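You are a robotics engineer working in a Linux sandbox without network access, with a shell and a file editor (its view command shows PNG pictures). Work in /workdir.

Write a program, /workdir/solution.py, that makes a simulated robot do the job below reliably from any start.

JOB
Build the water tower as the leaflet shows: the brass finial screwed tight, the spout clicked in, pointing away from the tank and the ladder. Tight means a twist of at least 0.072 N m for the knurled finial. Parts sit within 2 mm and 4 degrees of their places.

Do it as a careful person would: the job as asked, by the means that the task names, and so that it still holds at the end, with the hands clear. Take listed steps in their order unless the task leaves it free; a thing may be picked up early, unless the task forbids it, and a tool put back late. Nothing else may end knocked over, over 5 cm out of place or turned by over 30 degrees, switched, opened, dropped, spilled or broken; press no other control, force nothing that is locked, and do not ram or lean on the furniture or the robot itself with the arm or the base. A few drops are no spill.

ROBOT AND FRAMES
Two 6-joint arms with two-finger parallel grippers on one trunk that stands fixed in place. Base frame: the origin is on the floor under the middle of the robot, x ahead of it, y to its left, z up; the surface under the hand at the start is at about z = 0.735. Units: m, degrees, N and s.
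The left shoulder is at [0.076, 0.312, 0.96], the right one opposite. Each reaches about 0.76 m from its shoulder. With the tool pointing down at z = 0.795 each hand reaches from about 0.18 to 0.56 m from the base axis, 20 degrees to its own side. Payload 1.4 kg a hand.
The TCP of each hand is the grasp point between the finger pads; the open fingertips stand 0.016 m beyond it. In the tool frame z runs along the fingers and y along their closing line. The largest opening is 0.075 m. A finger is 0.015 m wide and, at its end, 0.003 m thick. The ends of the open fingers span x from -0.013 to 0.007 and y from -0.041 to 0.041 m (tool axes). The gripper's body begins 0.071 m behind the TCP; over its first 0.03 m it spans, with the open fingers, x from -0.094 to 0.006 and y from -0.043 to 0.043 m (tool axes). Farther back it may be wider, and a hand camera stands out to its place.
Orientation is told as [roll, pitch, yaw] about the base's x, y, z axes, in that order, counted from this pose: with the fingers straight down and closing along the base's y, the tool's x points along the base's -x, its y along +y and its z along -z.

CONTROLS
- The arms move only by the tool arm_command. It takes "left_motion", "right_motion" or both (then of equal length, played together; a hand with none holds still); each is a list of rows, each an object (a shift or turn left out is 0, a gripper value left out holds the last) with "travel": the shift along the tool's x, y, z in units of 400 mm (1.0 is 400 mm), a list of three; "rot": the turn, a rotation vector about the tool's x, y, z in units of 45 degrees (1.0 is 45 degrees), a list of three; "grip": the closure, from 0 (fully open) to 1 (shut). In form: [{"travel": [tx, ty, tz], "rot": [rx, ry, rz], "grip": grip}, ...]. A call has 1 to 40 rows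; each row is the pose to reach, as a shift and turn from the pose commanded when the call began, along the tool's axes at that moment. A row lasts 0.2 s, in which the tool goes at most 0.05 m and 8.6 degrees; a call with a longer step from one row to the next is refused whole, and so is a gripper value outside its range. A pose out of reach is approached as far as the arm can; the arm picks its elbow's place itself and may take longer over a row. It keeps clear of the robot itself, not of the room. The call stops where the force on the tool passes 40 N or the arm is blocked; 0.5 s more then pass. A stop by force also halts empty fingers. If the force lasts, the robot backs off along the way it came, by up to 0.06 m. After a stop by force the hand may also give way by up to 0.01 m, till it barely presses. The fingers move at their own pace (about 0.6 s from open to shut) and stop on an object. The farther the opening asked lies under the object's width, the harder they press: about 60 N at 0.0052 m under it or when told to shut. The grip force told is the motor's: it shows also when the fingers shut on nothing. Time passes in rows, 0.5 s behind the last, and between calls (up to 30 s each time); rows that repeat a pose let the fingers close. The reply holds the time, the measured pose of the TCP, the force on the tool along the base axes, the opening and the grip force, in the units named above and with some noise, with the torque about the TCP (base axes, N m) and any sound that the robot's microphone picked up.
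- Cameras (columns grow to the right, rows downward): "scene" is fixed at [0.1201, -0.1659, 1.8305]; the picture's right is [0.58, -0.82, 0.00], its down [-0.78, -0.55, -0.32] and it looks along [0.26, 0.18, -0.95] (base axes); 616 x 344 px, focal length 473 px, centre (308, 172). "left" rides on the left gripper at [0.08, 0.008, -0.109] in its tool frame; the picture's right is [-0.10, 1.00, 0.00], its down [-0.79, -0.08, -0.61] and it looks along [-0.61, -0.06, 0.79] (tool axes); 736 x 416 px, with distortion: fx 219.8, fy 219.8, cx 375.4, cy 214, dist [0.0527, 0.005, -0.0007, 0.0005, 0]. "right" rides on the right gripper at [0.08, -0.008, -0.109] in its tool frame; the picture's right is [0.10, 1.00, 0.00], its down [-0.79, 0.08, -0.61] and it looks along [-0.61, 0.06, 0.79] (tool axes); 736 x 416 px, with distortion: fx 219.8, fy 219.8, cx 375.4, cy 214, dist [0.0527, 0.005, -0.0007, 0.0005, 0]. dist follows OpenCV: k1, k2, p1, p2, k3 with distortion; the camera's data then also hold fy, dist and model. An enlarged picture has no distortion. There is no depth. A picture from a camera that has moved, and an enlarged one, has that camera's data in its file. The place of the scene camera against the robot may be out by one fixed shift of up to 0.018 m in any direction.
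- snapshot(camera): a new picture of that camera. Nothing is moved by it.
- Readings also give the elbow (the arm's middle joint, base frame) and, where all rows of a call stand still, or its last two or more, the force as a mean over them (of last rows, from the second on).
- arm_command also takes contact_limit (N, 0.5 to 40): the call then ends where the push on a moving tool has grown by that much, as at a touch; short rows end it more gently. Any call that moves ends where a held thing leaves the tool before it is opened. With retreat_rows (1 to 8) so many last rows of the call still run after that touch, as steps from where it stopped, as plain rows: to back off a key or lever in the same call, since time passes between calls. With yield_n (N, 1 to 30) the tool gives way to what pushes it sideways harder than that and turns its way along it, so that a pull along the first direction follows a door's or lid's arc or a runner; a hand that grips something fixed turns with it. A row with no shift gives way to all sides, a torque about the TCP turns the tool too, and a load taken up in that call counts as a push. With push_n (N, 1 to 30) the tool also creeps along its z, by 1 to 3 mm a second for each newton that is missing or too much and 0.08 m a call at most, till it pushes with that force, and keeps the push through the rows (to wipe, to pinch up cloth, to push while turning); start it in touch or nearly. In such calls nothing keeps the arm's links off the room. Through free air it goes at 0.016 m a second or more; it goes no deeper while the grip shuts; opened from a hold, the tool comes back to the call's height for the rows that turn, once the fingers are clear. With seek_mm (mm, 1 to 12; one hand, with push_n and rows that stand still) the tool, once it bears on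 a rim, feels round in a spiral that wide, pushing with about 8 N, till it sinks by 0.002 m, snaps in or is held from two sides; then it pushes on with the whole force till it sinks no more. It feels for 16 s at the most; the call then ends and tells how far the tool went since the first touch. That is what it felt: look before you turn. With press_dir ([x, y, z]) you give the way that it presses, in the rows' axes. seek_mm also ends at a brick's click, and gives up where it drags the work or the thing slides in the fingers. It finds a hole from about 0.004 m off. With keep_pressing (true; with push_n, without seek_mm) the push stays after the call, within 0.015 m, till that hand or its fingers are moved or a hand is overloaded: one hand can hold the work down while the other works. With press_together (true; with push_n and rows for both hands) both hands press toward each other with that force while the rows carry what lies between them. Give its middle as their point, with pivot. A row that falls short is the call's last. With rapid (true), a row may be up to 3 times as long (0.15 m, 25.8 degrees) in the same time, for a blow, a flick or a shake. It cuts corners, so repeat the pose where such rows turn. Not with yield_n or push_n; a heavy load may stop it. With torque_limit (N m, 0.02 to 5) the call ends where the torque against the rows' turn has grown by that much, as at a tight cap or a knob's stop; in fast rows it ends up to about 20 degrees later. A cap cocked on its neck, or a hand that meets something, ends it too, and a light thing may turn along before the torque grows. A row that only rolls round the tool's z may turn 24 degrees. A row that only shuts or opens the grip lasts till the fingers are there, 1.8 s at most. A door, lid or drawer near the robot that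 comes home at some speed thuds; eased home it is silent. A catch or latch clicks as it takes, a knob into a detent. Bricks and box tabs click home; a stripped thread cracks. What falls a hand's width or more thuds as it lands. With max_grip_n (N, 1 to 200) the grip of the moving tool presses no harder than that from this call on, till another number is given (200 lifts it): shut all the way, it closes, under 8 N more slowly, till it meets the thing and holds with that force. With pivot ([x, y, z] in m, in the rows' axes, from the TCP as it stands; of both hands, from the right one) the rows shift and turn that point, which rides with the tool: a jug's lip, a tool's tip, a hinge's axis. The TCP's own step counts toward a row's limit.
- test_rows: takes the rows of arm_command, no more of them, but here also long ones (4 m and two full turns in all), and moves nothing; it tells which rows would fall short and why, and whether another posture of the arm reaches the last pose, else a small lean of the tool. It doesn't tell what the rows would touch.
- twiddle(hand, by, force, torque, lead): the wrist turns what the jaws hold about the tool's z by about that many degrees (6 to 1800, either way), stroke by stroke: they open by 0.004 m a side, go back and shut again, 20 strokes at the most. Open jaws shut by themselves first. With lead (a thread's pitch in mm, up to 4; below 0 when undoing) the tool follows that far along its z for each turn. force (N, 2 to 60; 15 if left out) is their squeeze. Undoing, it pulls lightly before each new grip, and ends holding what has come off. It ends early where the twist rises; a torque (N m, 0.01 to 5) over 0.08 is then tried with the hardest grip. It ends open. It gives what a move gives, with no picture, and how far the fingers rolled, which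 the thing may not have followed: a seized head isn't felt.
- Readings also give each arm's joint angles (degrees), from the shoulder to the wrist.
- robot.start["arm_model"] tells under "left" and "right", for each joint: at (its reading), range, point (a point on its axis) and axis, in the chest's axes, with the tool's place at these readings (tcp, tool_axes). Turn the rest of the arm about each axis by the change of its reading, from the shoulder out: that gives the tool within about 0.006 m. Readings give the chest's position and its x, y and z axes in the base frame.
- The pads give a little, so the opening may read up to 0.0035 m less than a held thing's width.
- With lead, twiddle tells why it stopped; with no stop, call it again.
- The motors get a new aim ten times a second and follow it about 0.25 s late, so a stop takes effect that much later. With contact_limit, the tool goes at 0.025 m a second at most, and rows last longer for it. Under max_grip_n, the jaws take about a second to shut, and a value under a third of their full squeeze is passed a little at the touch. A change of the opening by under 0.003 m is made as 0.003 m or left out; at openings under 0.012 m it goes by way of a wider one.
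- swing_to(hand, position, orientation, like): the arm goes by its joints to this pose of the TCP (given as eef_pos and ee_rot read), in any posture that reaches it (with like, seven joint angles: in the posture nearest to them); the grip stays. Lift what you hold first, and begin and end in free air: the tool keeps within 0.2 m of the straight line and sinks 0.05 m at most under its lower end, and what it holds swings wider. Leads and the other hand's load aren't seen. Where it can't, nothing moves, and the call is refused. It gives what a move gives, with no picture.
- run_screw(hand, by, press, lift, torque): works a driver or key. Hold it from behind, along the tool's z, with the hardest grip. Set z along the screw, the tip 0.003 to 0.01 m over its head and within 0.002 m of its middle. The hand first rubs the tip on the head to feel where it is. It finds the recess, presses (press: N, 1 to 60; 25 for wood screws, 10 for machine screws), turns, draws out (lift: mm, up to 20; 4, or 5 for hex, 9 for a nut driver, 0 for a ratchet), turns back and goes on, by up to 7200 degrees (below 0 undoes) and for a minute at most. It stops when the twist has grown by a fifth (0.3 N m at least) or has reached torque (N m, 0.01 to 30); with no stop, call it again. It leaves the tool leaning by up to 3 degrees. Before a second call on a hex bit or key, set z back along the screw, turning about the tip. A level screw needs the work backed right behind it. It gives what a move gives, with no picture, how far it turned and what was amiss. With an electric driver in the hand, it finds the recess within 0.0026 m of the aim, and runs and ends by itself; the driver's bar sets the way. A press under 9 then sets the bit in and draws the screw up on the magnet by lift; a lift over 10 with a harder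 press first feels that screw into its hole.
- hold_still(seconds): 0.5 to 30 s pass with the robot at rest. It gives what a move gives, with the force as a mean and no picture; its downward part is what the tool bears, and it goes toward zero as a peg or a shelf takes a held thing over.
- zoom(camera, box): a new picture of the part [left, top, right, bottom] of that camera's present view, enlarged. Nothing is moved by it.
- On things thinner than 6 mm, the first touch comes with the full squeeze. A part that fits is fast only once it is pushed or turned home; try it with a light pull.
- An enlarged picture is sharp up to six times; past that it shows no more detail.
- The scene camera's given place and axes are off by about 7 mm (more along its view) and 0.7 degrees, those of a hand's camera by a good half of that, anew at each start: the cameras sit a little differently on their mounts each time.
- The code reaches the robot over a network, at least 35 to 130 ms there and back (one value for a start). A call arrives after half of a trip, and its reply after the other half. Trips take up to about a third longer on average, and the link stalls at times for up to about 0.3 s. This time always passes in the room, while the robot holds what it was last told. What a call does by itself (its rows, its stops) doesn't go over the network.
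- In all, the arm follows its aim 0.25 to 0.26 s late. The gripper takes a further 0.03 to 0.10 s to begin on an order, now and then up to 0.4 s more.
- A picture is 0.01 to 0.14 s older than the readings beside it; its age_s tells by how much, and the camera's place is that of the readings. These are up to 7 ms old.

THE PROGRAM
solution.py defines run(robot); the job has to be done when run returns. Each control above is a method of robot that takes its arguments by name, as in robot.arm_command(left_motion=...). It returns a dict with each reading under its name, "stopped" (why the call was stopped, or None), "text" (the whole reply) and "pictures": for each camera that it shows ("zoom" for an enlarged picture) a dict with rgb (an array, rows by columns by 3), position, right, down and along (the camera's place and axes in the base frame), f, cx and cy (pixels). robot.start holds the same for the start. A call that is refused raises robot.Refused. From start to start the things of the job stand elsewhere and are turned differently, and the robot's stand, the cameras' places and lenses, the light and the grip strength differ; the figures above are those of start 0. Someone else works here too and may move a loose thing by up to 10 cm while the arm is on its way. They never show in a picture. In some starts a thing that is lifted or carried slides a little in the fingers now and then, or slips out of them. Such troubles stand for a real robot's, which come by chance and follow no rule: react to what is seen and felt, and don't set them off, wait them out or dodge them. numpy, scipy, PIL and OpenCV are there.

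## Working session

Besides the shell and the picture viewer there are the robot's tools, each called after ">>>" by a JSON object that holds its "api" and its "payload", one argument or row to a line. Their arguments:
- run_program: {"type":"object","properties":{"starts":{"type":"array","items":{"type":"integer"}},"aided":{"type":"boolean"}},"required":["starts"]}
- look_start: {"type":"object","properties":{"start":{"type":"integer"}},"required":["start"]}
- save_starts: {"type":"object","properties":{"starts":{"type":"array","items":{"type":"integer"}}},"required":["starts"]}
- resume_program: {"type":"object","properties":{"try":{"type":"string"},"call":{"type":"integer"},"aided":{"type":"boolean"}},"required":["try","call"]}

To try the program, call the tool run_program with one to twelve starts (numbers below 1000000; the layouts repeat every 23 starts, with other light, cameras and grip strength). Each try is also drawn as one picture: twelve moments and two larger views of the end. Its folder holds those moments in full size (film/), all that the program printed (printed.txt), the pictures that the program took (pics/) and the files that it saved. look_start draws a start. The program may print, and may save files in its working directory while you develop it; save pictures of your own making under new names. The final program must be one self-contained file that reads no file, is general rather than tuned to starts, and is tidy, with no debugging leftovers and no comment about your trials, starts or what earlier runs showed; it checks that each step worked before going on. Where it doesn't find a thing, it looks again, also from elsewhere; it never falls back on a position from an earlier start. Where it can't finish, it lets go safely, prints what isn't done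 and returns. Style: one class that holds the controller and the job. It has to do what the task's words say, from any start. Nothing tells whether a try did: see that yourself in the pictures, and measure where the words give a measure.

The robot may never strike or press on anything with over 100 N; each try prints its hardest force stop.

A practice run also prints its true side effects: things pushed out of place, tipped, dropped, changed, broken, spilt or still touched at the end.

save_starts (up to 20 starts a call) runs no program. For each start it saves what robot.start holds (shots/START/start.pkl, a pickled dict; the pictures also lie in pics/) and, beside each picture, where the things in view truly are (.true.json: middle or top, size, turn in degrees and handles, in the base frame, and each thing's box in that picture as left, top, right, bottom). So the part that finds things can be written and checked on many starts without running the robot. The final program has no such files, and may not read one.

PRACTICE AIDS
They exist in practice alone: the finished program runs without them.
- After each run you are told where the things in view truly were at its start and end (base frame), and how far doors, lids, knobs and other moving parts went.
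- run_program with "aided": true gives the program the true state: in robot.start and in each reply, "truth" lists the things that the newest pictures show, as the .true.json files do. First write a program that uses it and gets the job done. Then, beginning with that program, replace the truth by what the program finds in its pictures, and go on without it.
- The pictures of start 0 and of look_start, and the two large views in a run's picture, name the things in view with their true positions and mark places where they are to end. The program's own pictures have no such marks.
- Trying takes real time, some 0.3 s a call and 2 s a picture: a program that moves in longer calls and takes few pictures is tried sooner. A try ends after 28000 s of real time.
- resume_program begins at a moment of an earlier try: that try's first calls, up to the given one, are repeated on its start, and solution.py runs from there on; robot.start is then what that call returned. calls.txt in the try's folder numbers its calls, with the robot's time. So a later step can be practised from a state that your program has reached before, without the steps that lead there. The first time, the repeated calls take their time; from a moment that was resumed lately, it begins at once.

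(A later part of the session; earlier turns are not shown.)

```bash
cd /workdir && cat src/h1_motion.py src/h2_look.py
```

```text
# ---------------------------------------------------------------- the builder

BOARD_HEIGHT = 0.744
WIDEST = 75 * MM
SQUEEZE = 40.0
GAZE = unit(np.array([-0.36, 0.0, 0.93]))
# Where to look for parts: hand, point on the board (mm), turn away from the arm's plane and tilt (degrees).
VANTAGES = [("right", (-40, -250), -20, 0), ("left", (-30, 230), 15, 0), ("right", (0, -150), 35, 25),
            ("left", (-30, 80), -35, 25), ("right", (-40, -40), -25, 20), ("left", (40, 150), 35, 30),
            ("right", (40, -300), 25, 15), ("left", (-60, 330), -40, 5), ("right", (-110, -300), 60, -10),
            ("left", (-100, 0), 0, 0), ("right", (80, -60), 20, 10), ("left", (80, 60), -10, 15)]


class TowerBuilder:
    """Holds the controller of both arms and the steps of the job. All poses are in the board's frame."""

    def __init__(self, robot):
        self.robot = robot
        self.rng = np.random.default_rng(0)
        start = robot.start
        views = {name: lens(picture) for name, picture in start["pictures"].items()}
        self.stand = shift(*-locate_board(views.values(), BOARD_HEIGHT))
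        self.hands = {name: SimpleNamespace(
            name=name, links=chain(start["arm_model"][name], start["chest position"]), flaws=FLAW_MEAN.copy(),
            doubt=np.diag(FLAW_SIGMA ** 2), sightings=[], drift=np.eye(4), optics=views[name], tint=None, grip=0.0,
            part=None, hold=None, parked=False) for name in ("right", "left")}
        self.take_readings(start)
        for hand in self.hands.values():
            hand.aim = hand.read
            hand.mount = inv(hand.read) @ hand.optics.eye
        self.parts = [self.new_part("shaft", None, (0, 0, 8), (ROD_TOP, 14))]
        self.parts += [self.new_part("leg", home, (*seat, 8), (14,)) for home, seat in zip(LEG_HOLDERS, LEG_SEATS)]
        self.parts += [self.new_part("deck", None, (0, 0, 70), (ROD_TOP, 76)),
                       self.new_part("tank", None, (0, 0, 79), (ROD_TOP,)),
                       self.new_part("roof", None, (0, 0, 129), (ROD_TOP,)),
                       self.new_part("finial", None, (0, 0, 149), (ROD_TOP,)),
                       self.new_part("ladder", LADDER_HOLDER, (0, -59, 8), (14,)),
                       self.new_part("spout", None, (0, 43, 73), (79,))]

    @staticmethod
    def new_part(name, home, seat, mouths):
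        """A part with its seat in the tower and the heights at which its foot meets a hole or the rod (mm)."""
        return SimpleNamespace(kind=KINDS[name], pose=None if home is None else shift(home[0] * MM, home[1] * MM),
                               seat=shift(*np.multiply(seat, MM)), mouths=np.multiply(mouths, MM), fitted=False,
                               last_seen=None)

    # ------------------------------------------------------------ readings and motion

    def take_readings(self, reply):
        for name, hand in self.hands.items():
            turn = Rotation.from_euler("xyz", reply[name + "_ee_rot"], degrees=True).as_matrix()
            hand.read = pose(turn @ DOWN, reply[name + "_eef_pos"])
            hand.q = backward(hand.links, hand.read[None])[0]
            if np.isnan(hand.q).any():
                hand.q = np.array(reply[name + "_joint angles"])[JOINTS] * DEG
            hand.width = reply[name + "_gripper_width"]
            hand.force = np.array(reply[name + "_wrist_force"])
            hand.torque = np.array(reply[name + "_wrist_torque"])

    def tools(self, hand, q):
        return hand.drift @ true_tools(hand.links, hand.flaws, self.stand, q)

    def tool(self, hand):
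        return self.tools(hand, hand.q)[0]

    def joints(self, hand, tools):
        return joint_readings(hand.links, hand.flaws, self.stand, inv(hand.drift) @ np.reshape(tools, (-1, 4, 4)))

    def held_pose(self, hand):
        return self.tool(hand) @ hand.hold

    def aimed(self, hand):
        """The pose that the hand is being told to hold."""
        q = backward(hand.links, hand.aim[None])
        return self.tools(hand, hand.q if np.isnan(q).any() else q)[0]

    def play(self, hand, aims, **options):
        """Commands the hand through poses given as the robot reads them."""
        hand.parked, aims = False, list(aims)
        while aims:
            steps = [gap(np.eye(4), inv(hand.aim) @ aim) for aim in aims[:40]]
            steps = list(itertools.takewhile(lambda step: np.linalg.norm(step[3:]) < 160 * DEG, steps))
            rows = [{"travel": list(s[:3] / 0.4), "rot": list(s[3:] / (45 * DEG)), "grip": hand.grip} for s in steps]
            reply = self.robot.arm_command(**{hand.name + "_motion": rows}, **options)
            self.take_readings(reply)
            hand.aim, aims = aims[len(rows) - 1], aims[len(rows):]
            if reply["stopped"] or "out of reach" in reply["text"]:
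                hand.aim = hand.read
                raise RuntimeError(f"the {hand.name} hand was stopped: {reply['stopped'] or 'out of reach'}")
        return reply

    def glide(self, hand, targets, step=8 * MM, **options):
        """Moves the tool in straight lines through the targets."""
        tools = [self.aimed(hand)]
        for target in targets:
            tools += between(tools[-1], target, step)
        q = self.joints(hand, tools[1:])
        if joint_room(hand.links, q).min() < 0:
            raise RuntimeError(f"the {hand.name} hand cannot reach that far")
        return self.play(hand, forward(hand.links, q)[0], **options)

    def set_jaws(self, hand, opening, squeeze=SQUEEZE):
        hand.grip = float(np.clip(1 - opening / WIDEST, 0, 1))
        self.play(hand, [hand.aim] * (1 if opening else 3), max_grip_n=squeeze)

    def other(self, hand):
        return self.hands["left" if hand.name == "right" else "right"]

    def loose_things(self, without=None):
        held = [hand.part for hand in self.hands.values()]
        return [p for p in self.parts if p.pose is not None and p is not without and not any(p is h for h in held)]

    def arm_space(self, hand, q):
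        """Planes of the solids that the hand and its forearm take up in this posture."""
        joints = carry(mount_pose(hand.links, hand.flaws, self.stand), forward(hand.links, q)[1][0])
        forearm = hull([joints[k] / MM + 55 * sign * axis for k in (2, 3) for sign in (-1, 1) for axis in np.eye(3)],
                       "any", drawn=False)
        return [moved(HAND_SPACE, self.tools(hand, q)[0]).planes, forearm.planes]

    def obstacles(self, hand, without=None):
        """Points on everything small, and the planes of the large solids."""
        points = [BASE_SKIN, FITTINGS_SKIN] + [carry(p.pose, p.kind.skin) for p in self.loose_things(without)]
        walls = [BOARD.pieces[0].planes, np.array([[0, 0, 1, 9 * MM]]), LEAFLET.pieces[0].planes,
                 moved(PEDESTAL, self.stand).planes] + [solid.planes for solid in CLUTTER]
        if hand is not None:
            other = self.other(hand)
            walls += self.arm_space(other, other.q)
            points += [carry(self.held_pose(other), other.part.kind.skin)] if other.part else []
        return np.vstack(points), walls

    def clearances(self, hand, solid, q, obstacles):
        """The room round the hand and the forearm in each of these postures, one at a time."""
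        points, walls = obstacles
        tools = self.tools(hand, q)
        joints = carry(mount_pose(hand.links, hand.flaws, self.stand), forward(hand.links, q)[1])
        balls = np.stack([joints[:, 4], joints[:, 3], 0.75 * joints[:, 3] + 0.25 * joints[:, 2]], 1)
        room = np.minimum(wall_clearance(solid, tools, walls),
                          np.min([depth_outside(w, balls).min(1) for w in walls], axis=0) - LINK_RADIUS)
        for tool, centres, least in zip(tools, balls, room):
            high = points[points[:, 2] > centres[:, 2].min() - LINK_RADIUS - 20 * MM]
            links = np.linalg.norm(high[:, None] - centres, axis=2).min(initial=1.0) - LINK_RADIUS
            yield min(least, links, point_clearance(solid, tool, points))

    def loaded(self, hand):
        return hand_solid(hand.width, [moved(hand.part.kind.box, hand.hold)] if hand.part else [])

    def way_out(self, hand, solid, q, obstacles):
        """A posture a short straight move from this one where the hand has more room, or the posture itself."""
        tool, here = self.tools(hand, q)[0], next(self.clearances(hand, solid, q[None], obstacles))
        back = unit(np.cross(EZ, tool[:3, 1]))
        best, most = q, here + 2 * MM
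        for slope in np.arange(-20, 111, 26) * DEG if here < 18 * MM else ():
            steps = np.outer((8, 16, 24, 32), np.cos(slope) * back + np.sin(slope) * EZ) * MM
            way = self.joints(hand, [shift(*step) @ tool for step in steps])
            rooms = list(self.clearances(hand, solid, way, obstacles)) if joint_room(hand.links, way).min() > 1 else [-1]
            if min(rooms) > here - 1 * MM and rooms[-1] > most:
                best, most = way[-1], rooms[-1]
        return best

    def route(self, hand, end, margin):
        """Joint angles along a way to 'end' that keeps the margin except close to its two ends."""
        solid, obstacles = self.loaded(hand), self.obstacles(hand)
        ends = np.array([self.way_out(hand, solid, q, obstacles) for q in (hand.q, end)])
        first, last = (min(room, margin) - 1 * MM for room in self.clearances(hand, solid, ends, obstacles))
        ways = [ends]
        for count in (1, 2, 2) * 80:
            shares = np.sort(self.rng.uniform(-0.2, 1.2, count)).clip(0, 1)[:, None]
            tools = self.tools(hand, ends[0] + shares * (ends[1] - ends[0]))
            tools[:, :3, 3] += np.c_[self.rng.normal(0, 0.04, (count, 2)), self.rng.uniform(0, 0.18, count)]
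            vias = np.clip(self.joints(hand, tools), hand.links.limits[:, 0] + 0.06, hand.links.limits[:, 1] - 0.06)
            if joint_room(hand.links, vias).min() > 1:
                ways.append(np.vstack([ends[0], vias, ends[1]]))
        ways.sort(key=lambda way: np.linalg.norm(np.diff(way, axis=0) * JOINT_LEVERS, axis=1).sum())
        for way in ways:
            q, along = resample(way, 9 * MM)
            need = np.minimum(margin, np.minimum(first + 0.2 * along, last + 0.2 * (along[-1] - along)))
            order = self.rng.permutation(len(q))
            if all(room >= least for room, least in zip(self.clearances(hand, solid, q[order], obstacles), need[order])):
                q = resample(np.vstack([hand.q, way, end]), 1 * MM)[0]
                rooms = list(self.clearances(hand, solid, q[::8], obstacles))
                return q, minimum_filter1d(np.repeat(rooms, 8)[:len(q)], 50)
        raise RuntimeError(f"no free way for the {hand.name} hand")

    def travel(self, hand, end, margin=18 * MM):
        """Moves the arm to these joint angles round whatever stands in the way, slowly where there is little room."""
        q, rooms = self.route(hand, end, margin)
        aims, hand.drift = forward(hand.links, q)[0], np.eye(4)
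        steps = np.linalg.norm(gaps(aims[:-1], aims[1:]).reshape(-1, 2, 3), axis=2) / (34 * MM, 6.5 * DEG)
        clock = np.r_[0, np.cumsum(steps.max(1) / np.clip(rooms[1:] / (20 * MM), 0.5, 1) ** 2)]
        ticks = np.r_[np.cumsum([0.3, 0.6]), np.arange(1.8, clock[-1] - 1.1, 0.9), clock[-1] - np.array([1.1, 0.5, 0.15, 0, 0])]
        self.play(hand, aims[np.searchsorted(clock, np.sort(ticks.clip(0, clock[-1])))])
        hand.aim = nudge(hand.aim, 0.3 * gap(hand.aim, hand.read))

    def park(self, hand):
        if not hand.parked:
            side = 1 if hand.name == "left" else -1
            rest = shift(0.25, side * 0.47, 1.0) @ leaning(side * 40, 15)
            self.travel(hand, backward(hand.links, rest[None])[0])
            hand.parked = True

    def go(self, hand, tool):
        self.park(self.other(hand))
        end = self.joints(hand, hand.drift @ tool)
        if joint_room(hand.links, end)[0] < 0:
            raise RuntimeError(f"the {hand.name} hand cannot reach that far")
        self.travel(hand, end[0])

    @staticmethod
    def gazing(hand, point, azimuth, tilt, distance):
        """The tool pose whose camera looks at the point from this far, past the fingers."""
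        return shift(*point) @ leaning(azimuth, tilt) @ shift(*(-hand.mount[:3, 3] - GAZE * distance))

    def face(self, hand, point, turn, tilt, distance, room):
        """Brings the hand's camera to look at a point, from as near the wanted side as the arm can."""
        self.park(self.other(hand))
        azimuth = heading(point - carry(self.stand, hand.links.points[0])) + turn
        options = sorted(itertools.product(range(-90, 91, 15), range(-20, 50, 10), (1, 1.15, 1.3, 1.5)),
                         key=lambda o: abs(o[0]) + 2 * abs(o[1]) + 150 * (o[2] - 1))
        q = self.joints(hand, [self.gazing(hand, point, azimuth + a, tilt + t, distance * d) for a, t, d in options])
        q = q[joint_room(hand.links, q) > 5]
        for end, free in zip(q, self.clearances(hand, self.loaded(hand), q, self.obstacles(hand))):
            if free > 15 * MM and self.tools(hand, end)[0, 2, 3] > room:
                return self.travel(hand, end)
        raise RuntimeError(f"the {hand.name} hand finds no place to look from")

    def post(self, worker, frames):
        """Joint angles from which the other hand's camera best sees, from the side, the held part's foot at these poses."""
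        hand, part = self.other(worker), worker.part
        tools = [frame @ inv(worker.hold) for frame in frames]
        middle = np.mean([frame[:3, 3] for frame in frames], axis=0)
        options = np.array(list(itertools.product(range(-150, 160, 10), range(10, 70, 10), (0.24, 0.28, 0.32, 0.37))))
        posts = np.array([self.gazing(hand, middle, *option) for option in options])
        q = self.joints(hand, posts)
        usable = joint_room(hand.links, q) > 5
        options, q, eyes = options[usable], q[usable], (posts[usable] @ hand.mount)[:, :3, 3]
        foot = part.kind.skin[part.kind.skin[:, 2] < 14 * MM][::3]
        standing = [(BASE, BOARD_FRAME, 0.0)] + [(p.kind.body, p.pose, 2 * MM) for p in self.loose_things()]
        own_sight = unit(frames[0][:3, 3] - (tools[0] @ worker.mount)[:3, 3])
        cost = 3 * (unit(frames[0][:3, 3] - eyes) @ own_sight) ** 2 + 0.01 * np.abs(options[:, 1] - 35) + 5 * options[:, 2]
        for frame, tool in zip(frames, tools):
            things = standing + self.hand_things(tool, worker.width, 1 * MM)
            cost += [3 / len(frames) * hidden(carry(frame, foot), eye, things).mean() for eye in eyes]
        work = self.joints(worker, tools + [backed_off(tools[-1], HOVER), shift(z=20 * MM) @ tools[0]])
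        work = np.vstack([work[~np.isnan(work).any(1)], worker.q])
        points, walls = self.obstacles(hand)
        walls += [planes for posture in work for planes in self.arm_space(worker, posture)]
        q, solid, tools = q[np.argsort(cost)], hand_solid(opening_for(worker.span)), self.tools(worker, work)
        for end, room in zip(q, self.clearances(hand, hand_solid(WIDEST), q, (points, walls))):
            if room > 15 * MM and wall_clearance(solid, tools, self.arm_space(hand, end)).min() > 15 * MM:
                return end
    # ------------------------------------------------------------ looking

    def picture(self, hand, points=None):
        """A picture from the hand's camera: all of its view, or enlarged round these points."""
        if points is None:
            return lens(self.robot.snapshot(camera=hand.name)["pictures"][hand.name])
        optics = hand.optics
        pixels = project(optics, carry(inv(self.tool(hand) @ hand.mount), points)).clip(0, optics.size)
        half = optics.size / 2 * np.clip(((np.ptp(pixels, axis=0) + 16) / optics.size).max(), 1 / 5, 0.8)
        centre = np.clip((pixels.min(0) + pixels.max(0)) / 2, half, optics.size - half)
        box = [float(edge) for edge in np.r_[centre - half, centre + half]]
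        return lens(self.robot.zoom(camera=hand.name, box=box)["pictures"]["zoom"])

    @staticmethod
    def hand_things(tool, width, margin):
        return [(FINGERS[s], tool @ shift(y=s * width / 2), margin) for s in (-1, 1)] + [(PALM, tool, 4 * MM)]

    def blockers(self, without=(), margin=1 * MM):
        """What may hide things from a camera, apart from the base and the parts named."""
        things = [(LEAFLET, BOARD_FRAME, 2 * MM)]
        poses = {id(part): part.pose for part in self.parts}
        for hand in self.hands.values():
            things += self.hand_things(self.tool(hand), hand.width, margin)
            poses.update({id(hand.part): self.held_pose(hand)} if hand.part else {})
        for part in without:
            poses[id(part)] = None
        return things + [(part.kind.body, poses[id(part)], margin) for part in self.parts if poses[id(part)] is not None]

    def fit_mount(self, hand):
        """Measures where the camera sits on the hand by the open fingers."""
        fingers = [(FINGERS[s], shift(y=s * hand.width / 2)) for s in (-1, 1)]
        close = self.picture(hand, carry(self.tool(hand), [(0, s * 0.055, z) for s in (-1, 1) for z in (0.03, -0.02)]))
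        views = [(view, hand.mount) for view in (self.picture(hand), close)]
        found = fit(views, fingers, hand.mount[:3, 3], spread(4, 0.3))
        if found.share > 0.6:
            hand.mount = inv(found.motion) @ hand.mount
        return found.share > 0.6

    def look(self, hand, focus=None, wide=True):
        """Takes pictures and corrects the hand's pose by the base, the holders and the board in them."""
        views = ([self.picture(hand)] if wide else []) + ([] if focus is None else [self.picture(hand, focus)])
        eye = self.tool(hand) @ hand.mount
        rates = flaw_rates(hand.links, hand.flaws, self.stand, hand.q, hand.mount)[1][0]
        cov = rates @ hand.doubt @ rates.T + spread(0.6, 0.12)
        marks = [(BASE, BOARD_FRAME), (FITTINGS, BOARD_FRAME), (BOARD, BOARD_FRAME)]
        for widen in (1, 9):
            found = fit([(view, eye) for view in views], marks, eye[:3, 3], cov * widen, self.blockers())
            if found.share > 0.42 and found.count > 30:
                seen = inv(found.motion) @ eye
                if wide:
                    hand.sightings.append((hand.q, seen, np.linalg.inv(found.info + np.linalg.inv(spread(40, 8)))))
                    hand.flaws, hand.doubt = calibrate(hand.links, hand.flaws, self.stand, hand.mount, hand.sightings)
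                hand.drift = np.eye(4)
                hand.drift = seen @ inv(self.tool(hand) @ hand.mount)
                break
            if found.count < 150:
                break
        eye = self.tool(hand) @ hand.mount
        if wide and hand.tint is None:
            hand.tint = board_tint(views[0], eye)
        return [(view, eye) for view in views]

    def register(self, hand, focus, at_tower):
        """Takes a close picture and places the hand by the tower or the holders in it.

        Gives the picture with its camera's pose, and the doubt left about the hand, as a step about the tool.
        """
        view, eye, centre = self.picture(hand, focus), self.tool(hand) @ hand.mount, self.tool(hand)[:3, 3]
        fitted = [part for part in self.parts if part.fitted and at_tower]
        marks = [(BASE if at_tower else FITTINGS, BOARD_FRAME)] + [(part.kind.body, part.pose) for part in fitted]
        about = lever(centre - focus.mean(0))
        cov = about @ spread(0.9, (0.25, 0.25, 0.45)) @ about.T
        for widen in (1, 16):
            found = fit([(view, eye)], marks, centre, cov * widen, self.blockers(fitted))
            if found.share > 0.45 and found.count > 25:
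                hand.drift = inv(found.motion) @ hand.drift
                return (view, self.tool(hand) @ hand.mount), found.cov
            if found.count < 150:
                break
        return (view, eye), cov

    def refit(self, part, views, cov):
        """Corrects a resting part's pose from these pictures, and tells whether it is there."""
        found = fit_part(views, part.kind, part.pose, cov, self.blockers([part]) + [(BASE, BOARD_FRAME, 0.5 * MM)])
        if found.share > 0.5 and found.count > 20:
            part.pose = found.pose
        return found.share > 0.5 and found.count > 20

    def identify(self, hand, part, view, eye):
        """Looks closer at each patch of the part's colour in the picture, and takes the part's pose if it is one."""
        known = self.blockers([part], 3 * MM) + [(BASE, BOARD_FRAME, 2 * MM), (FITTINGS, BOARD_FRAME, 2 * MM)]
        size = np.linalg.norm(np.ptp(part.kind.body.corners, axis=0))
        for spot, _ in sorted(colour_spots(view, eye, hand.tint, part.kind, known), key=lambda s: s[1])[:3]:
            close = self.picture(hand, spot + 0.8 * size * np.vstack([np.eye(3), -np.eye(3)]))
            fits = [fit_part([(close, eye)], part.kind, frame, spread((3, 3, 1), (1.5, 1.5, 6)), known)
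                    for frame, _ in likely_poses(close, eye, hand.tint, part.kind, spot, known)]
            best = max(fits, key=lambda found: found.score, default=None)
            if best and best.share > 0.6 and best.count > 40:
                part.pose = settled(part.kind, best.pose)
                return

    def search(self, parts):
        """Looks from one place after another until these parts are found."""
        near = next((p.last_seen for p in parts if p.last_seen is not None), None)
        vantages = VANTAGES if near is None else sorted(VANTAGES, key=lambda v: np.linalg.norm(np.multiply(v[1], MM) - near[:2]))
        for name, point, turn, tilt in vantages:
            missing = [part for part in parts if part.pose is None]
            if not missing:
                break
            hand = self.hands[name]
            self.face(hand, np.r_[point, 0] * MM, turn, tilt, 0.28, 0.13)
            (view, eye), = self.look(hand)
            for part in sorted(missing, key=lambda p: -len(p.kind.skin)):
                self.identify(hand, part, view, eye)

    def survey(self):
        """Calibrates each camera and arm against the board, then finds the loose parts."""
        for hand in self.hands.values():
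            self.set_jaws(hand, WIDEST)
        for hand in self.hands.values():
            side, mounted = (1 if hand.name == "left" else -1), False
            for point, turn, tilt in (((-20, 60), 0, 15), ((0, 30), -45, 25), ((0, 110), 45, 10), ((0, 0), 15, 40)):
                self.face(hand, np.array([point[0], side * point[1], 0]) * MM, side * turn, tilt, 0.33, 0.215)
                mounted = mounted or self.fit_mount(hand)
                self.look(hand, BASE.corners[:8])
            if not mounted or len(hand.sightings) < 3 or hand.tint is None:
                raise RuntimeError(f"the {hand.name} camera does not find the board")
        self.search(self.parts)
```

```bash
cd /workdir && cat src/h3_plan.py src/h4_handle.py
```

```text
    # ------------------------------------------------------------ planning grasps

    def stations(self, part, relays):
        """Where the part may be taken from or put: its seat first, then its present place, then free places."""
        def station(frame, rise, cost=0.0, mouths=()):
            return SimpleNamespace(pose=frame, rise=rise, cost=cost, mouths=mouths, seat=False)
        seat = station(self.seat_of(part), part.mouths[0] - part.seat[2, 3] + 9 * MM, 0.0, part.mouths)
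        seat.seat = True
        out = [seat, station(part.pose, 16 * MM)]
        if not relays:
            return out
        points = self.obstacles(None, part)[0]
        for rest in part.kind.rests:
            upright = rest[2, 2] > 0.9
            if upright and part.kind.name == "spout":
                out += [station(shift(*np.multiply(SPOUT_HOLDER, MM)) @ spin(EZ, yaw), 16 * MM, 0.0, [6 * MM])
                        for yaw in (0, 90, 180, 270)]
            elif upright or part.pose[2, 2] < 0.7 or part.kind.name == "spout":
                yaws = range(0, 360 // part.kind.symmetry, 15) if upright else range(0, 360, 30)
                out += [station(frame, 16 * MM, 0.012 / free) for frame, free in free_places(points, part.kind, rest, yaws)]
        return out

    def seat_of(self, part):
        if part.kind.name == "spout":
            deck = self.named("deck")
            return deck.pose @ inv(deck.seat) @ part.seat
        return part.seat

    def named(self, name):
        return next(part for part in self.parts if part.kind.name == name)

    def station_cost(self, hand, part, station, tool, width, obstacles, slack):
        """The cost of working at a station with this tool pose, by how close hand and joints come to their limits."""
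        raised = shift(z=station.rise) @ tool
        free = [tool, backed_off(tool, 15 * MM), backed_off(tool, HOVER)]
        loaded = between(tool, raised, 22 * MM) + [backed_off(raised, standoff(station))]
        q = self.joints(hand, free + loaded)
        room = joint_room(hand.links, q).min()
        if room < 1 + 3 * slack:
            return np.inf
        points, walls = obstacles
        around = np.vstack([points, carry(station.pose, part.kind.skin)]), walls
        least, clear = (0.2 + slack) * MM, 1.0
        for gap_ in itertools.chain(self.clearances(hand, hand_solid(opening_for(width)), q[:3], around),
                                    self.clearances(hand, hand_solid(width), q[3:], obstacles)):
            clear = min(clear, gap_)
            if clear < least:
                return np.inf
        return 1.5 * np.exp(-room / 8) + 2 * np.exp(-clear / (1.5 * MM))

    def plan(self, part, relays=False):
        """The next place to take the part from or put it, on the cheapest chain of grasps that ends in its seat."""
        part_kind, hands = part.kind, list(self.hands.values())
        holder = next((hand for hand in hands if hand.part is part), None)
        tools, widths, costs = part_kind.grasps, part_kind.widths, part_kind.costs
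        if holder:
            tools, widths, costs = np.vstack([tools, [inv(holder.hold)]]), np.r_[widths, holder.span], np.r_[costs, 0]
        stations, obstacles = self.stations(part, relays), self.obstacles(None, part)
        nodes = grasp_nodes(stations, part_kind.twins, tools, widths)
        count = len(nodes.grasp)
        place, grasp, frames = (np.concatenate([column] * 2) for column in (nodes.place, nodes.grasp, nodes.tools))
        mode = grasp + len(tools) * (np.arange(2 * count) >= count)
        room = np.concatenate([joint_room(hand.links, self.joints(hand, nodes.tools)) for hand in hands])
        cost = np.tile(nodes.cost, 2) + 1.5 * np.exp(-room / 8)
        held = len(tools) * (1 + hands.index(holder)) - 1 if holder else -1
        keep = (room > 1) & ~((place == 1) & bool(holder)) & ((grasp < len(part_kind.grasps)) | (mode == held))
        place, grasp, mode, frames, cost = (column[keep] for column in (place, grasp, mode, frames, cost))
        checked = np.zeros(len(cost), bool)
        while True:
            chain_, total = cheapest_chain(place, mode, cost, np.tile(costs, 2) + REGRASP_COST, len(stations), held)
            if not relays and total > 2 * REGRASP_COST + 1:
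                return self.plan(part, relays=True)
            if not chain_:
                raise RuntimeError(f"no way to grasp the {part_kind.name}")
            if checked[chain_].all():
                n = chain_[0]
                return hands[mode[n] // len(tools)], stations[place[n]], frames[n], widths[grasp[n]]
            for n in chain_:
                if not checked[n]:
                    checked[n] = True
                    cost[n] += self.station_cost(hands[mode[n] // len(tools)], part, stations[place[n]], frames[n],
                                                 widths[grasp[n]], obstacles, 0.0 if mode[n] == held else 1.0)
    # ------------------------------------------------------------ taking and putting

    @staticmethod
    def around(part, frame, *more):
        """Points that a close picture of the part at this pose should take in."""
        corners = carry(frame, part.kind.box.corners)
        return np.vstack([corners + 8 * MM * sign * axis for sign in (-1, 1) for axis in np.eye(3)] + list(more))

    def find_again(self, hand, part):
        """Finds a part that is not where it was expected, first from where the hand is."""
        part.last_seen, part.pose = part.pose[:3, 3], None
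        (view, eye), = self.look(hand)
        self.identify(hand, part, view, eye)
        self.search([part])
        if part.pose is None:
            raise RuntimeError(f"the {part.kind.name} is not to be seen")

    def trim(self, hand, tool, within):
        """Corrects the aim until the tool itself, which trails it, is at this pose."""
        for gain in (0.9, 0.7, 0.6, 0.6):
            error = gap(self.tool(hand), tool)
            if np.linalg.norm(error[:3] * (1, 1, 0.7)) < within and np.linalg.norm(error[3:]) < 0.8 * DEG:
                break
            self.glide(hand, [nudge(self.aimed(hand), gain * error)], 3 * MM)

    def pick(self, hand, part, station, tool, width):
        """Takes the part; gives up, to plan anew, if it proves to be elsewhere."""
        grasp, planned = inv(part.pose) @ tool, part.pose
        self.park(self.other(hand))
        self.set_jaws(hand, opening_for(width))
        self.go(hand, backed_off(tool, HOVER))
        views = self.look(hand, self.around(part, part.pose))
        if not self.refit(part, views[-1:], spread((2.5, 2.5, 0.6), (0.7, 0.7, 4))):
            return self.find_again(hand, part)
        part.pose = least_spun(part.kind, part.pose, planned)
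        moved_by = gap(planned, part.pose)
        if np.linalg.norm(moved_by[:3]) > 4 * MM or np.linalg.norm(moved_by[3:]) > 5 * DEG:
            return
        tool = part.pose @ grasp
        self.glide(hand, [backed_off(tool, 15 * MM)])
        self.glide(hand, [shift(z=1 * MM) @ tool], 4 * MM)
        views = self.look(hand, self.around(part, part.pose), wide=False)
        if not self.refit(part, views, spread((0.8, 0.8, 0.4), (0.3, 0.3, 1.5))):
            self.glide(hand, [backed_off(tool, HOVER)])
            return self.find_again(hand, part)
        part.pose = least_spun(part.kind, part.pose, planned)
        self.trim(hand, part.pose @ grasp, 0.9 * MM)
        tool = self.tool(hand)
        self.set_jaws(hand, 0.0)
        if not width - 4.5 * MM < hand.width < width + 2 * MM:
            self.set_jaws(hand, opening_for(width))
            self.glide(hand, [backed_off(tool, HOVER)])
            return self.find_again(hand, part)
        # The pads square and centre the part; only its place along them depends on where the tool came to rest.
        hand.part, hand.span = part, width
        hand.hold = nudge(inv(grasp), gap(inv(grasp), inv(tool) @ part.pose) * (1, 0, 1, 0, 1, 0))
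        raised = shift(z=station.rise) @ self.aimed(hand)
        self.glide(hand, [raised], 4 * MM)
        self.check_hold(hand, self.look(hand, self.around(part, self.held_pose(hand)), wide=False)[-1])
        self.glide(hand, [backed_off(raised, standoff(station))])

    def check_hold(self, hand, view, always=False):
        """Sees in the hand's own picture whether the part has slid in the fingers; gives the doubt that is left."""
        part, tool = hand.part, self.tool(hand)
        found = fit([view], [(part.kind.body, self.held_pose(hand))], tool[:3, 3],
                    spread((3, 0.3, 3), (0.02, 6, 0.02), tool[:3, :3]),
                    self.blockers([part]) + [(BASE, BOARD_FRAME, 0.0)], limit=320)
        if found.share < 0.5:
            raise RuntimeError(f"the {part.kind.name} is not seen in the fingers")
        doubt = 2 * found.cov + spread(0.25, (0.02, 0.6, 0.02), tool[:3, :3])
        if always or found.step @ np.linalg.solve(doubt, found.step) > 16:
            hand.hold = inv(tool) @ found.motion @ tool @ hand.hold
        return doubt

    def watch(self, worker, frames, at_tower):
        """Posts the free hand's camera beside the work, where the arms leave room for it."""
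        hand, end = self.other(worker), self.post(worker, frames)
        if end is not None:
            self.set_jaws(hand, WIDEST)
            self.travel(hand, end)
            self.look(hand)
            if at_tower:
                self.register(hand, BASE.corners, at_tower)

    def measure(self, hand, target, at_tower):
        """Measures the held part against its target with the hand's own camera and the one that watches."""
        part, watcher = hand.part, self.other(hand)
        focus = self.around(part, self.held_pose(hand), carry(target, part.kind.box.corners * (1.5, 1.5, 0)) - 22 * MM * EZ)
        view, hand_doubt = self.register(hand, focus, at_tower)
        hand_doubt = block_diag(hand_doubt[:3, :3], np.zeros((3, 3)))
        doubt = hand_doubt + self.check_hold(hand, view, always=not watcher.parked)
        if not watcher.parked:
            view, _ = self.register(watcher, focus, at_tower)
            frame, centre = self.held_pose(hand), pose(None, self.tool(hand)[:3, 3])
            found = fit([view], [(part.kind.body, frame)], centre[:3, 3], doubt,
                        self.blockers([part]) + [(BASE, BOARD_FRAME, 0.0)], limit=320)
            if found.share > 0.45 and found.count > 20:
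                hand.drift = nudge(centre, hand_doubt @ np.linalg.solve(doubt, found.step)) @ inv(centre) @ hand.drift
                hand.hold = inv(self.tool(hand)) @ found.motion @ frame

    def steer(self, hand, target, at_tower):
        """Brings the held part to the target pose by sight."""
        for _ in range(3):
            self.measure(hand, target, at_tower)
            target = least_spun(hand.part.kind, target, self.held_pose(hand))
            error = gap(self.held_pose(hand), target)
            self.trim(hand, target @ inv(hand.hold), 0.55 * MM)
            if np.linalg.norm(error[:3]) < 2.5 * MM and np.linalg.norm(error[3:]) < 1.5 * DEG:
                break
        return target

    def lower(self, hand, height, step=1.5 * MM):
        """Aims the held part's foot straight down, or up, at this height, and tells how far above that it stays."""
        aim = self.aimed(hand)
        self.glide(hand, [shift(z=height - (aim @ hand.hold)[2, 3]) @ aim], step)
        return self.held_pose(hand)[2, 3] - height

    def has_sunk(self, hand, target, mouth, at_tower):
        """Whether the held part's foot, aimed well below the mouth, has gone through it: by feel, then by sight."""
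        if self.held_pose(hand)[2, 3] > mouth - 3 * MM:
            return False
        self.glide(hand, [self.tool(hand)])
        drift, hold = hand.drift, hand.hold
        self.measure(hand, target, at_tower)
        height = self.held_pose(hand)[2, 3]
        hand.drift, hand.hold = drift, hold
        return height < mouth - 2.8 * MM

    def bear(self, hand, path, step=1.2 * MM):
        """Moves the held part through (pose, force) pairs, aiming past each as far as the joints give to that force."""
        frames, forces = (np.array(column, float) for column in zip(*path))
        q = self.joints(hand, frames @ inv(hand.hold))
        tools, points, axes = forward(hand.links, q)
        levers = np.cross(axes, (tools @ hand.hold)[:, None, :3, 3] - points)
        self.glide(hand, self.tools(hand, q + np.einsum("njk,nk->nj", levers, forces) / STIFFNESS), step)

    def slide_down(self, hand, target, height):
        """Threads the held part down the rod in short stages, easing it where it catches; gives the target as spun."""
        level = (ROD_TOP + 6) * MM
        for attempt in range(7):
            self.lower(hand, level, 3 * MM)
            aside = self.rng.normal(0, 0.7 * MM, 2) * (attempt > 2)
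            self.steer(hand, shift(*aside, level - target[2, 3]) @ target, True)
            target = least_spun(hand.part.kind, target, self.held_pose(hand))
            while level > height:
                stage, before = (4.5 if level > (ROD_TOP - 20) * MM else 9) * MM, self.held_pose(hand)[2, 3]
                level = max(level - stage, height)
                if self.lower(hand, level, 3 * MM) > 3.5 * MM and before - self.held_pose(hand)[2, 3] < 0.45 * stage:
                    break
            else:
                return target
            level = self.held_pose(hand)[2, 3] + 7 * MM
        raise RuntimeError(f"the {hand.part.kind.name} does not slide down the rod")

    def leans(self, hand, target, most):
        """The foot's four corners, farthest from the wrist first, each with how far the part can lean toward it."""
        corners = carry(pose(target[:3, :3]), list(itertools.product((1, -1), (1, -1), (0,))))
        solid, obstacles, options = hand_solid(hand.width), self.obstacles(hand), most * np.array([1, 0.75, 0.5])
        for corner in corners[np.argsort(-corners @ self.tool(hand)[:3, 2])]:
            q = self.joints(hand, [tipped(target, corner, lean, 0.5, 4) @ inv(hand.hold) for lean in options])
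            fine = [lean for lean, end in zip(options, q) if joint_room(hand.links, end[None])[0] > 1
                    and next(self.clearances(hand, solid, end[None], obstacles)) > 0]
            yield corner, fine[0] if fine else 0.35 * most

    def slide_in(self, hand, rim, corner, lean, back=1.5, push=1.0, side=3.0, press=4.0):
        """Leans a square foot, slides its lowest corner into that corner of the socket, and rights it."""
        down = -press * EZ
        self.bear(hand, [(tipped(rim, corner, lean, -back, 3), 0 * EZ), (tipped(rim, corner, lean, -back, 0), down),
                         (tipped(rim, corner, lean, -back / 2, 0), down + side * corner),
                         (tipped(rim, corner, lean, push, -0.7), down + side * corner),
                         (tipped(rim, corner, lean / 2, push / 2, -2), down + side / 2 * corner),
                         (tipped(rim, corner, 0, 0, -4), down)])

    def plug_in(self, hand, target, mouth, at_tower, on_rod):
        """Works a square foot into its socket, by one corner after another."""
        rim = shift(z=mouth - target[2, 3]) @ target
        for corner, lean in list(self.leans(hand, target, 1.2 if on_rod else 4.0)) * 2:
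            self.lower(hand, mouth + 5 * MM, 4 * MM)
            self.steer(hand, shift(z=5 * MM) @ rim, at_tower)
            self.slide_in(hand, rim, corner, lean, 0.6 if on_rod else 1.5)
            if self.has_sunk(hand, target, mouth, at_tower):
                return
        raise RuntimeError(f"the {hand.part.kind.name} does not go into its socket")

    def onto_pins(self, hand, target, mouth):
        """Lowers the deck over the legs' pins, stirring it where it bears on them."""
        rim = shift(z=mouth - target[2, 3]) @ target
        for radius, twist in ((0, 0), (1, 1.5), (1.5, 3), (2, 4)):
            self.lower(hand, mouth + 5 * MM, 4 * MM)
            self.steer(hand, shift(z=5 * MM) @ rim, True)
            stir = [shift(radius * MM * np.cos(t), radius * MM * np.sin(t), -3.5 * MM) @ rim @ spin(EZ, twist * np.sin(2 * t))
                    for t in np.linspace(0, 2 * np.pi, 13) if radius]
            path = [shift(z=-3 * MM) @ rim] + stir + [shift(z=-8 * MM) @ rim]
            self.glide(hand, [frame @ inv(hand.hold) for frame in path], 1.2 * MM)
            if self.has_sunk(hand, target, mouth, True):
                return
        raise RuntimeError("the deck does not go onto the legs")

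    def enter(self, hand, station, target):
        """Brings the held part through each mouth on the way to its place; gives that place."""
        on_rod = station.mouths[0] == ROD_TOP * MM
        if on_rod:
            target = self.slide_down(hand, target, (target[2, 3] if len(station.mouths) == 1 else station.mouths[1]) + 5 * MM)
        if hand.part.kind.name == "deck":
            self.onto_pins(hand, target, station.mouths[-1])
        elif station.mouths[-1] != ROD_TOP * MM:
            self.plug_in(hand, target, station.mouths[-1], station.seat, on_rod)
        return target

    def put(self, hand, part, station, tool):
        """Carries the held part to the station, sets it down and lets go."""
        target, hold = tool @ hand.hold, hand.hold
        self.go(hand, backed_off(shift(z=station.rise) @ tool, standoff(station)))
        self.check_hold(hand, self.look(hand, self.around(part, self.held_pose(hand)))[-1])
        slid = gap(hold, hand.hold)
        if np.linalg.norm(slid[:3]) > 4 * MM or np.linalg.norm(slid[3:]) > 5 * DEG:
            return
        if len(station.mouths):
            self.watch(hand, [shift(z=station.mouths[0] + 3 * MM - target[2, 3]) @ target, target], station.seat)
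        self.glide(hand, [shift(z=station.rise) @ target @ inv(hand.hold)])
        if len(station.mouths):
            target = self.enter(hand, station, target)
        else:
            self.lower(hand, target[2, 3] + 4 * MM, 4 * MM)
            self.steer(hand, shift(z=3 * MM) @ target, False)
        self.lower(hand, target[2, 3] - 1.5 * MM)
        self.release(hand, target)
        self.inspect(hand, part, station, target)

    def release(self, hand, frame):
        hand.part.pose, tool = frame, self.tool(hand)
        self.set_jaws(hand, opening_for(hand.span))
        hand.part = None
        self.glide(hand, [backed_off(tool, 15 * MM)], 5 * MM)
        self.glide(hand, [backed_off(tool, HOVER)])

    def inspect(self, hand, part, station, target):
        """Sees where the part has come to rest, and whether that is its seat."""
        focus = self.around(part, target, carry(target, part.kind.box.corners * (1.5, 1.5, 0)) - 22 * MM * EZ)
        views = [self.register(h, focus, station.seat)[0] for h in self.hands.values() if not h.parked]
        if not self.refit(part, views, spread((1.5, 1.5, 3), (2, 2, 3))):
            return self.find_again(hand, part)
        part.pose = least_spun(part.kind, part.pose, target)
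        error = gap(part.pose, target)
        part.fitted = station.seat and np.linalg.norm(error[:3]) < 1.8 * MM and np.linalg.norm(error[3:]) < 3 * DEG

    def install(self, part):
        """Takes the part to its seat, by way of other places where one grasp will not do."""
        for _ in range(12):
            if part.fitted:
                return
            hand, station, tool, width = self.plan(part)
            if hand.part:
                self.put(hand, part, station, tool)
            else:
                self.pick(hand, part, station, tool, width)
        raise RuntimeError(f"the {part.kind.name} could not be fitted")
```

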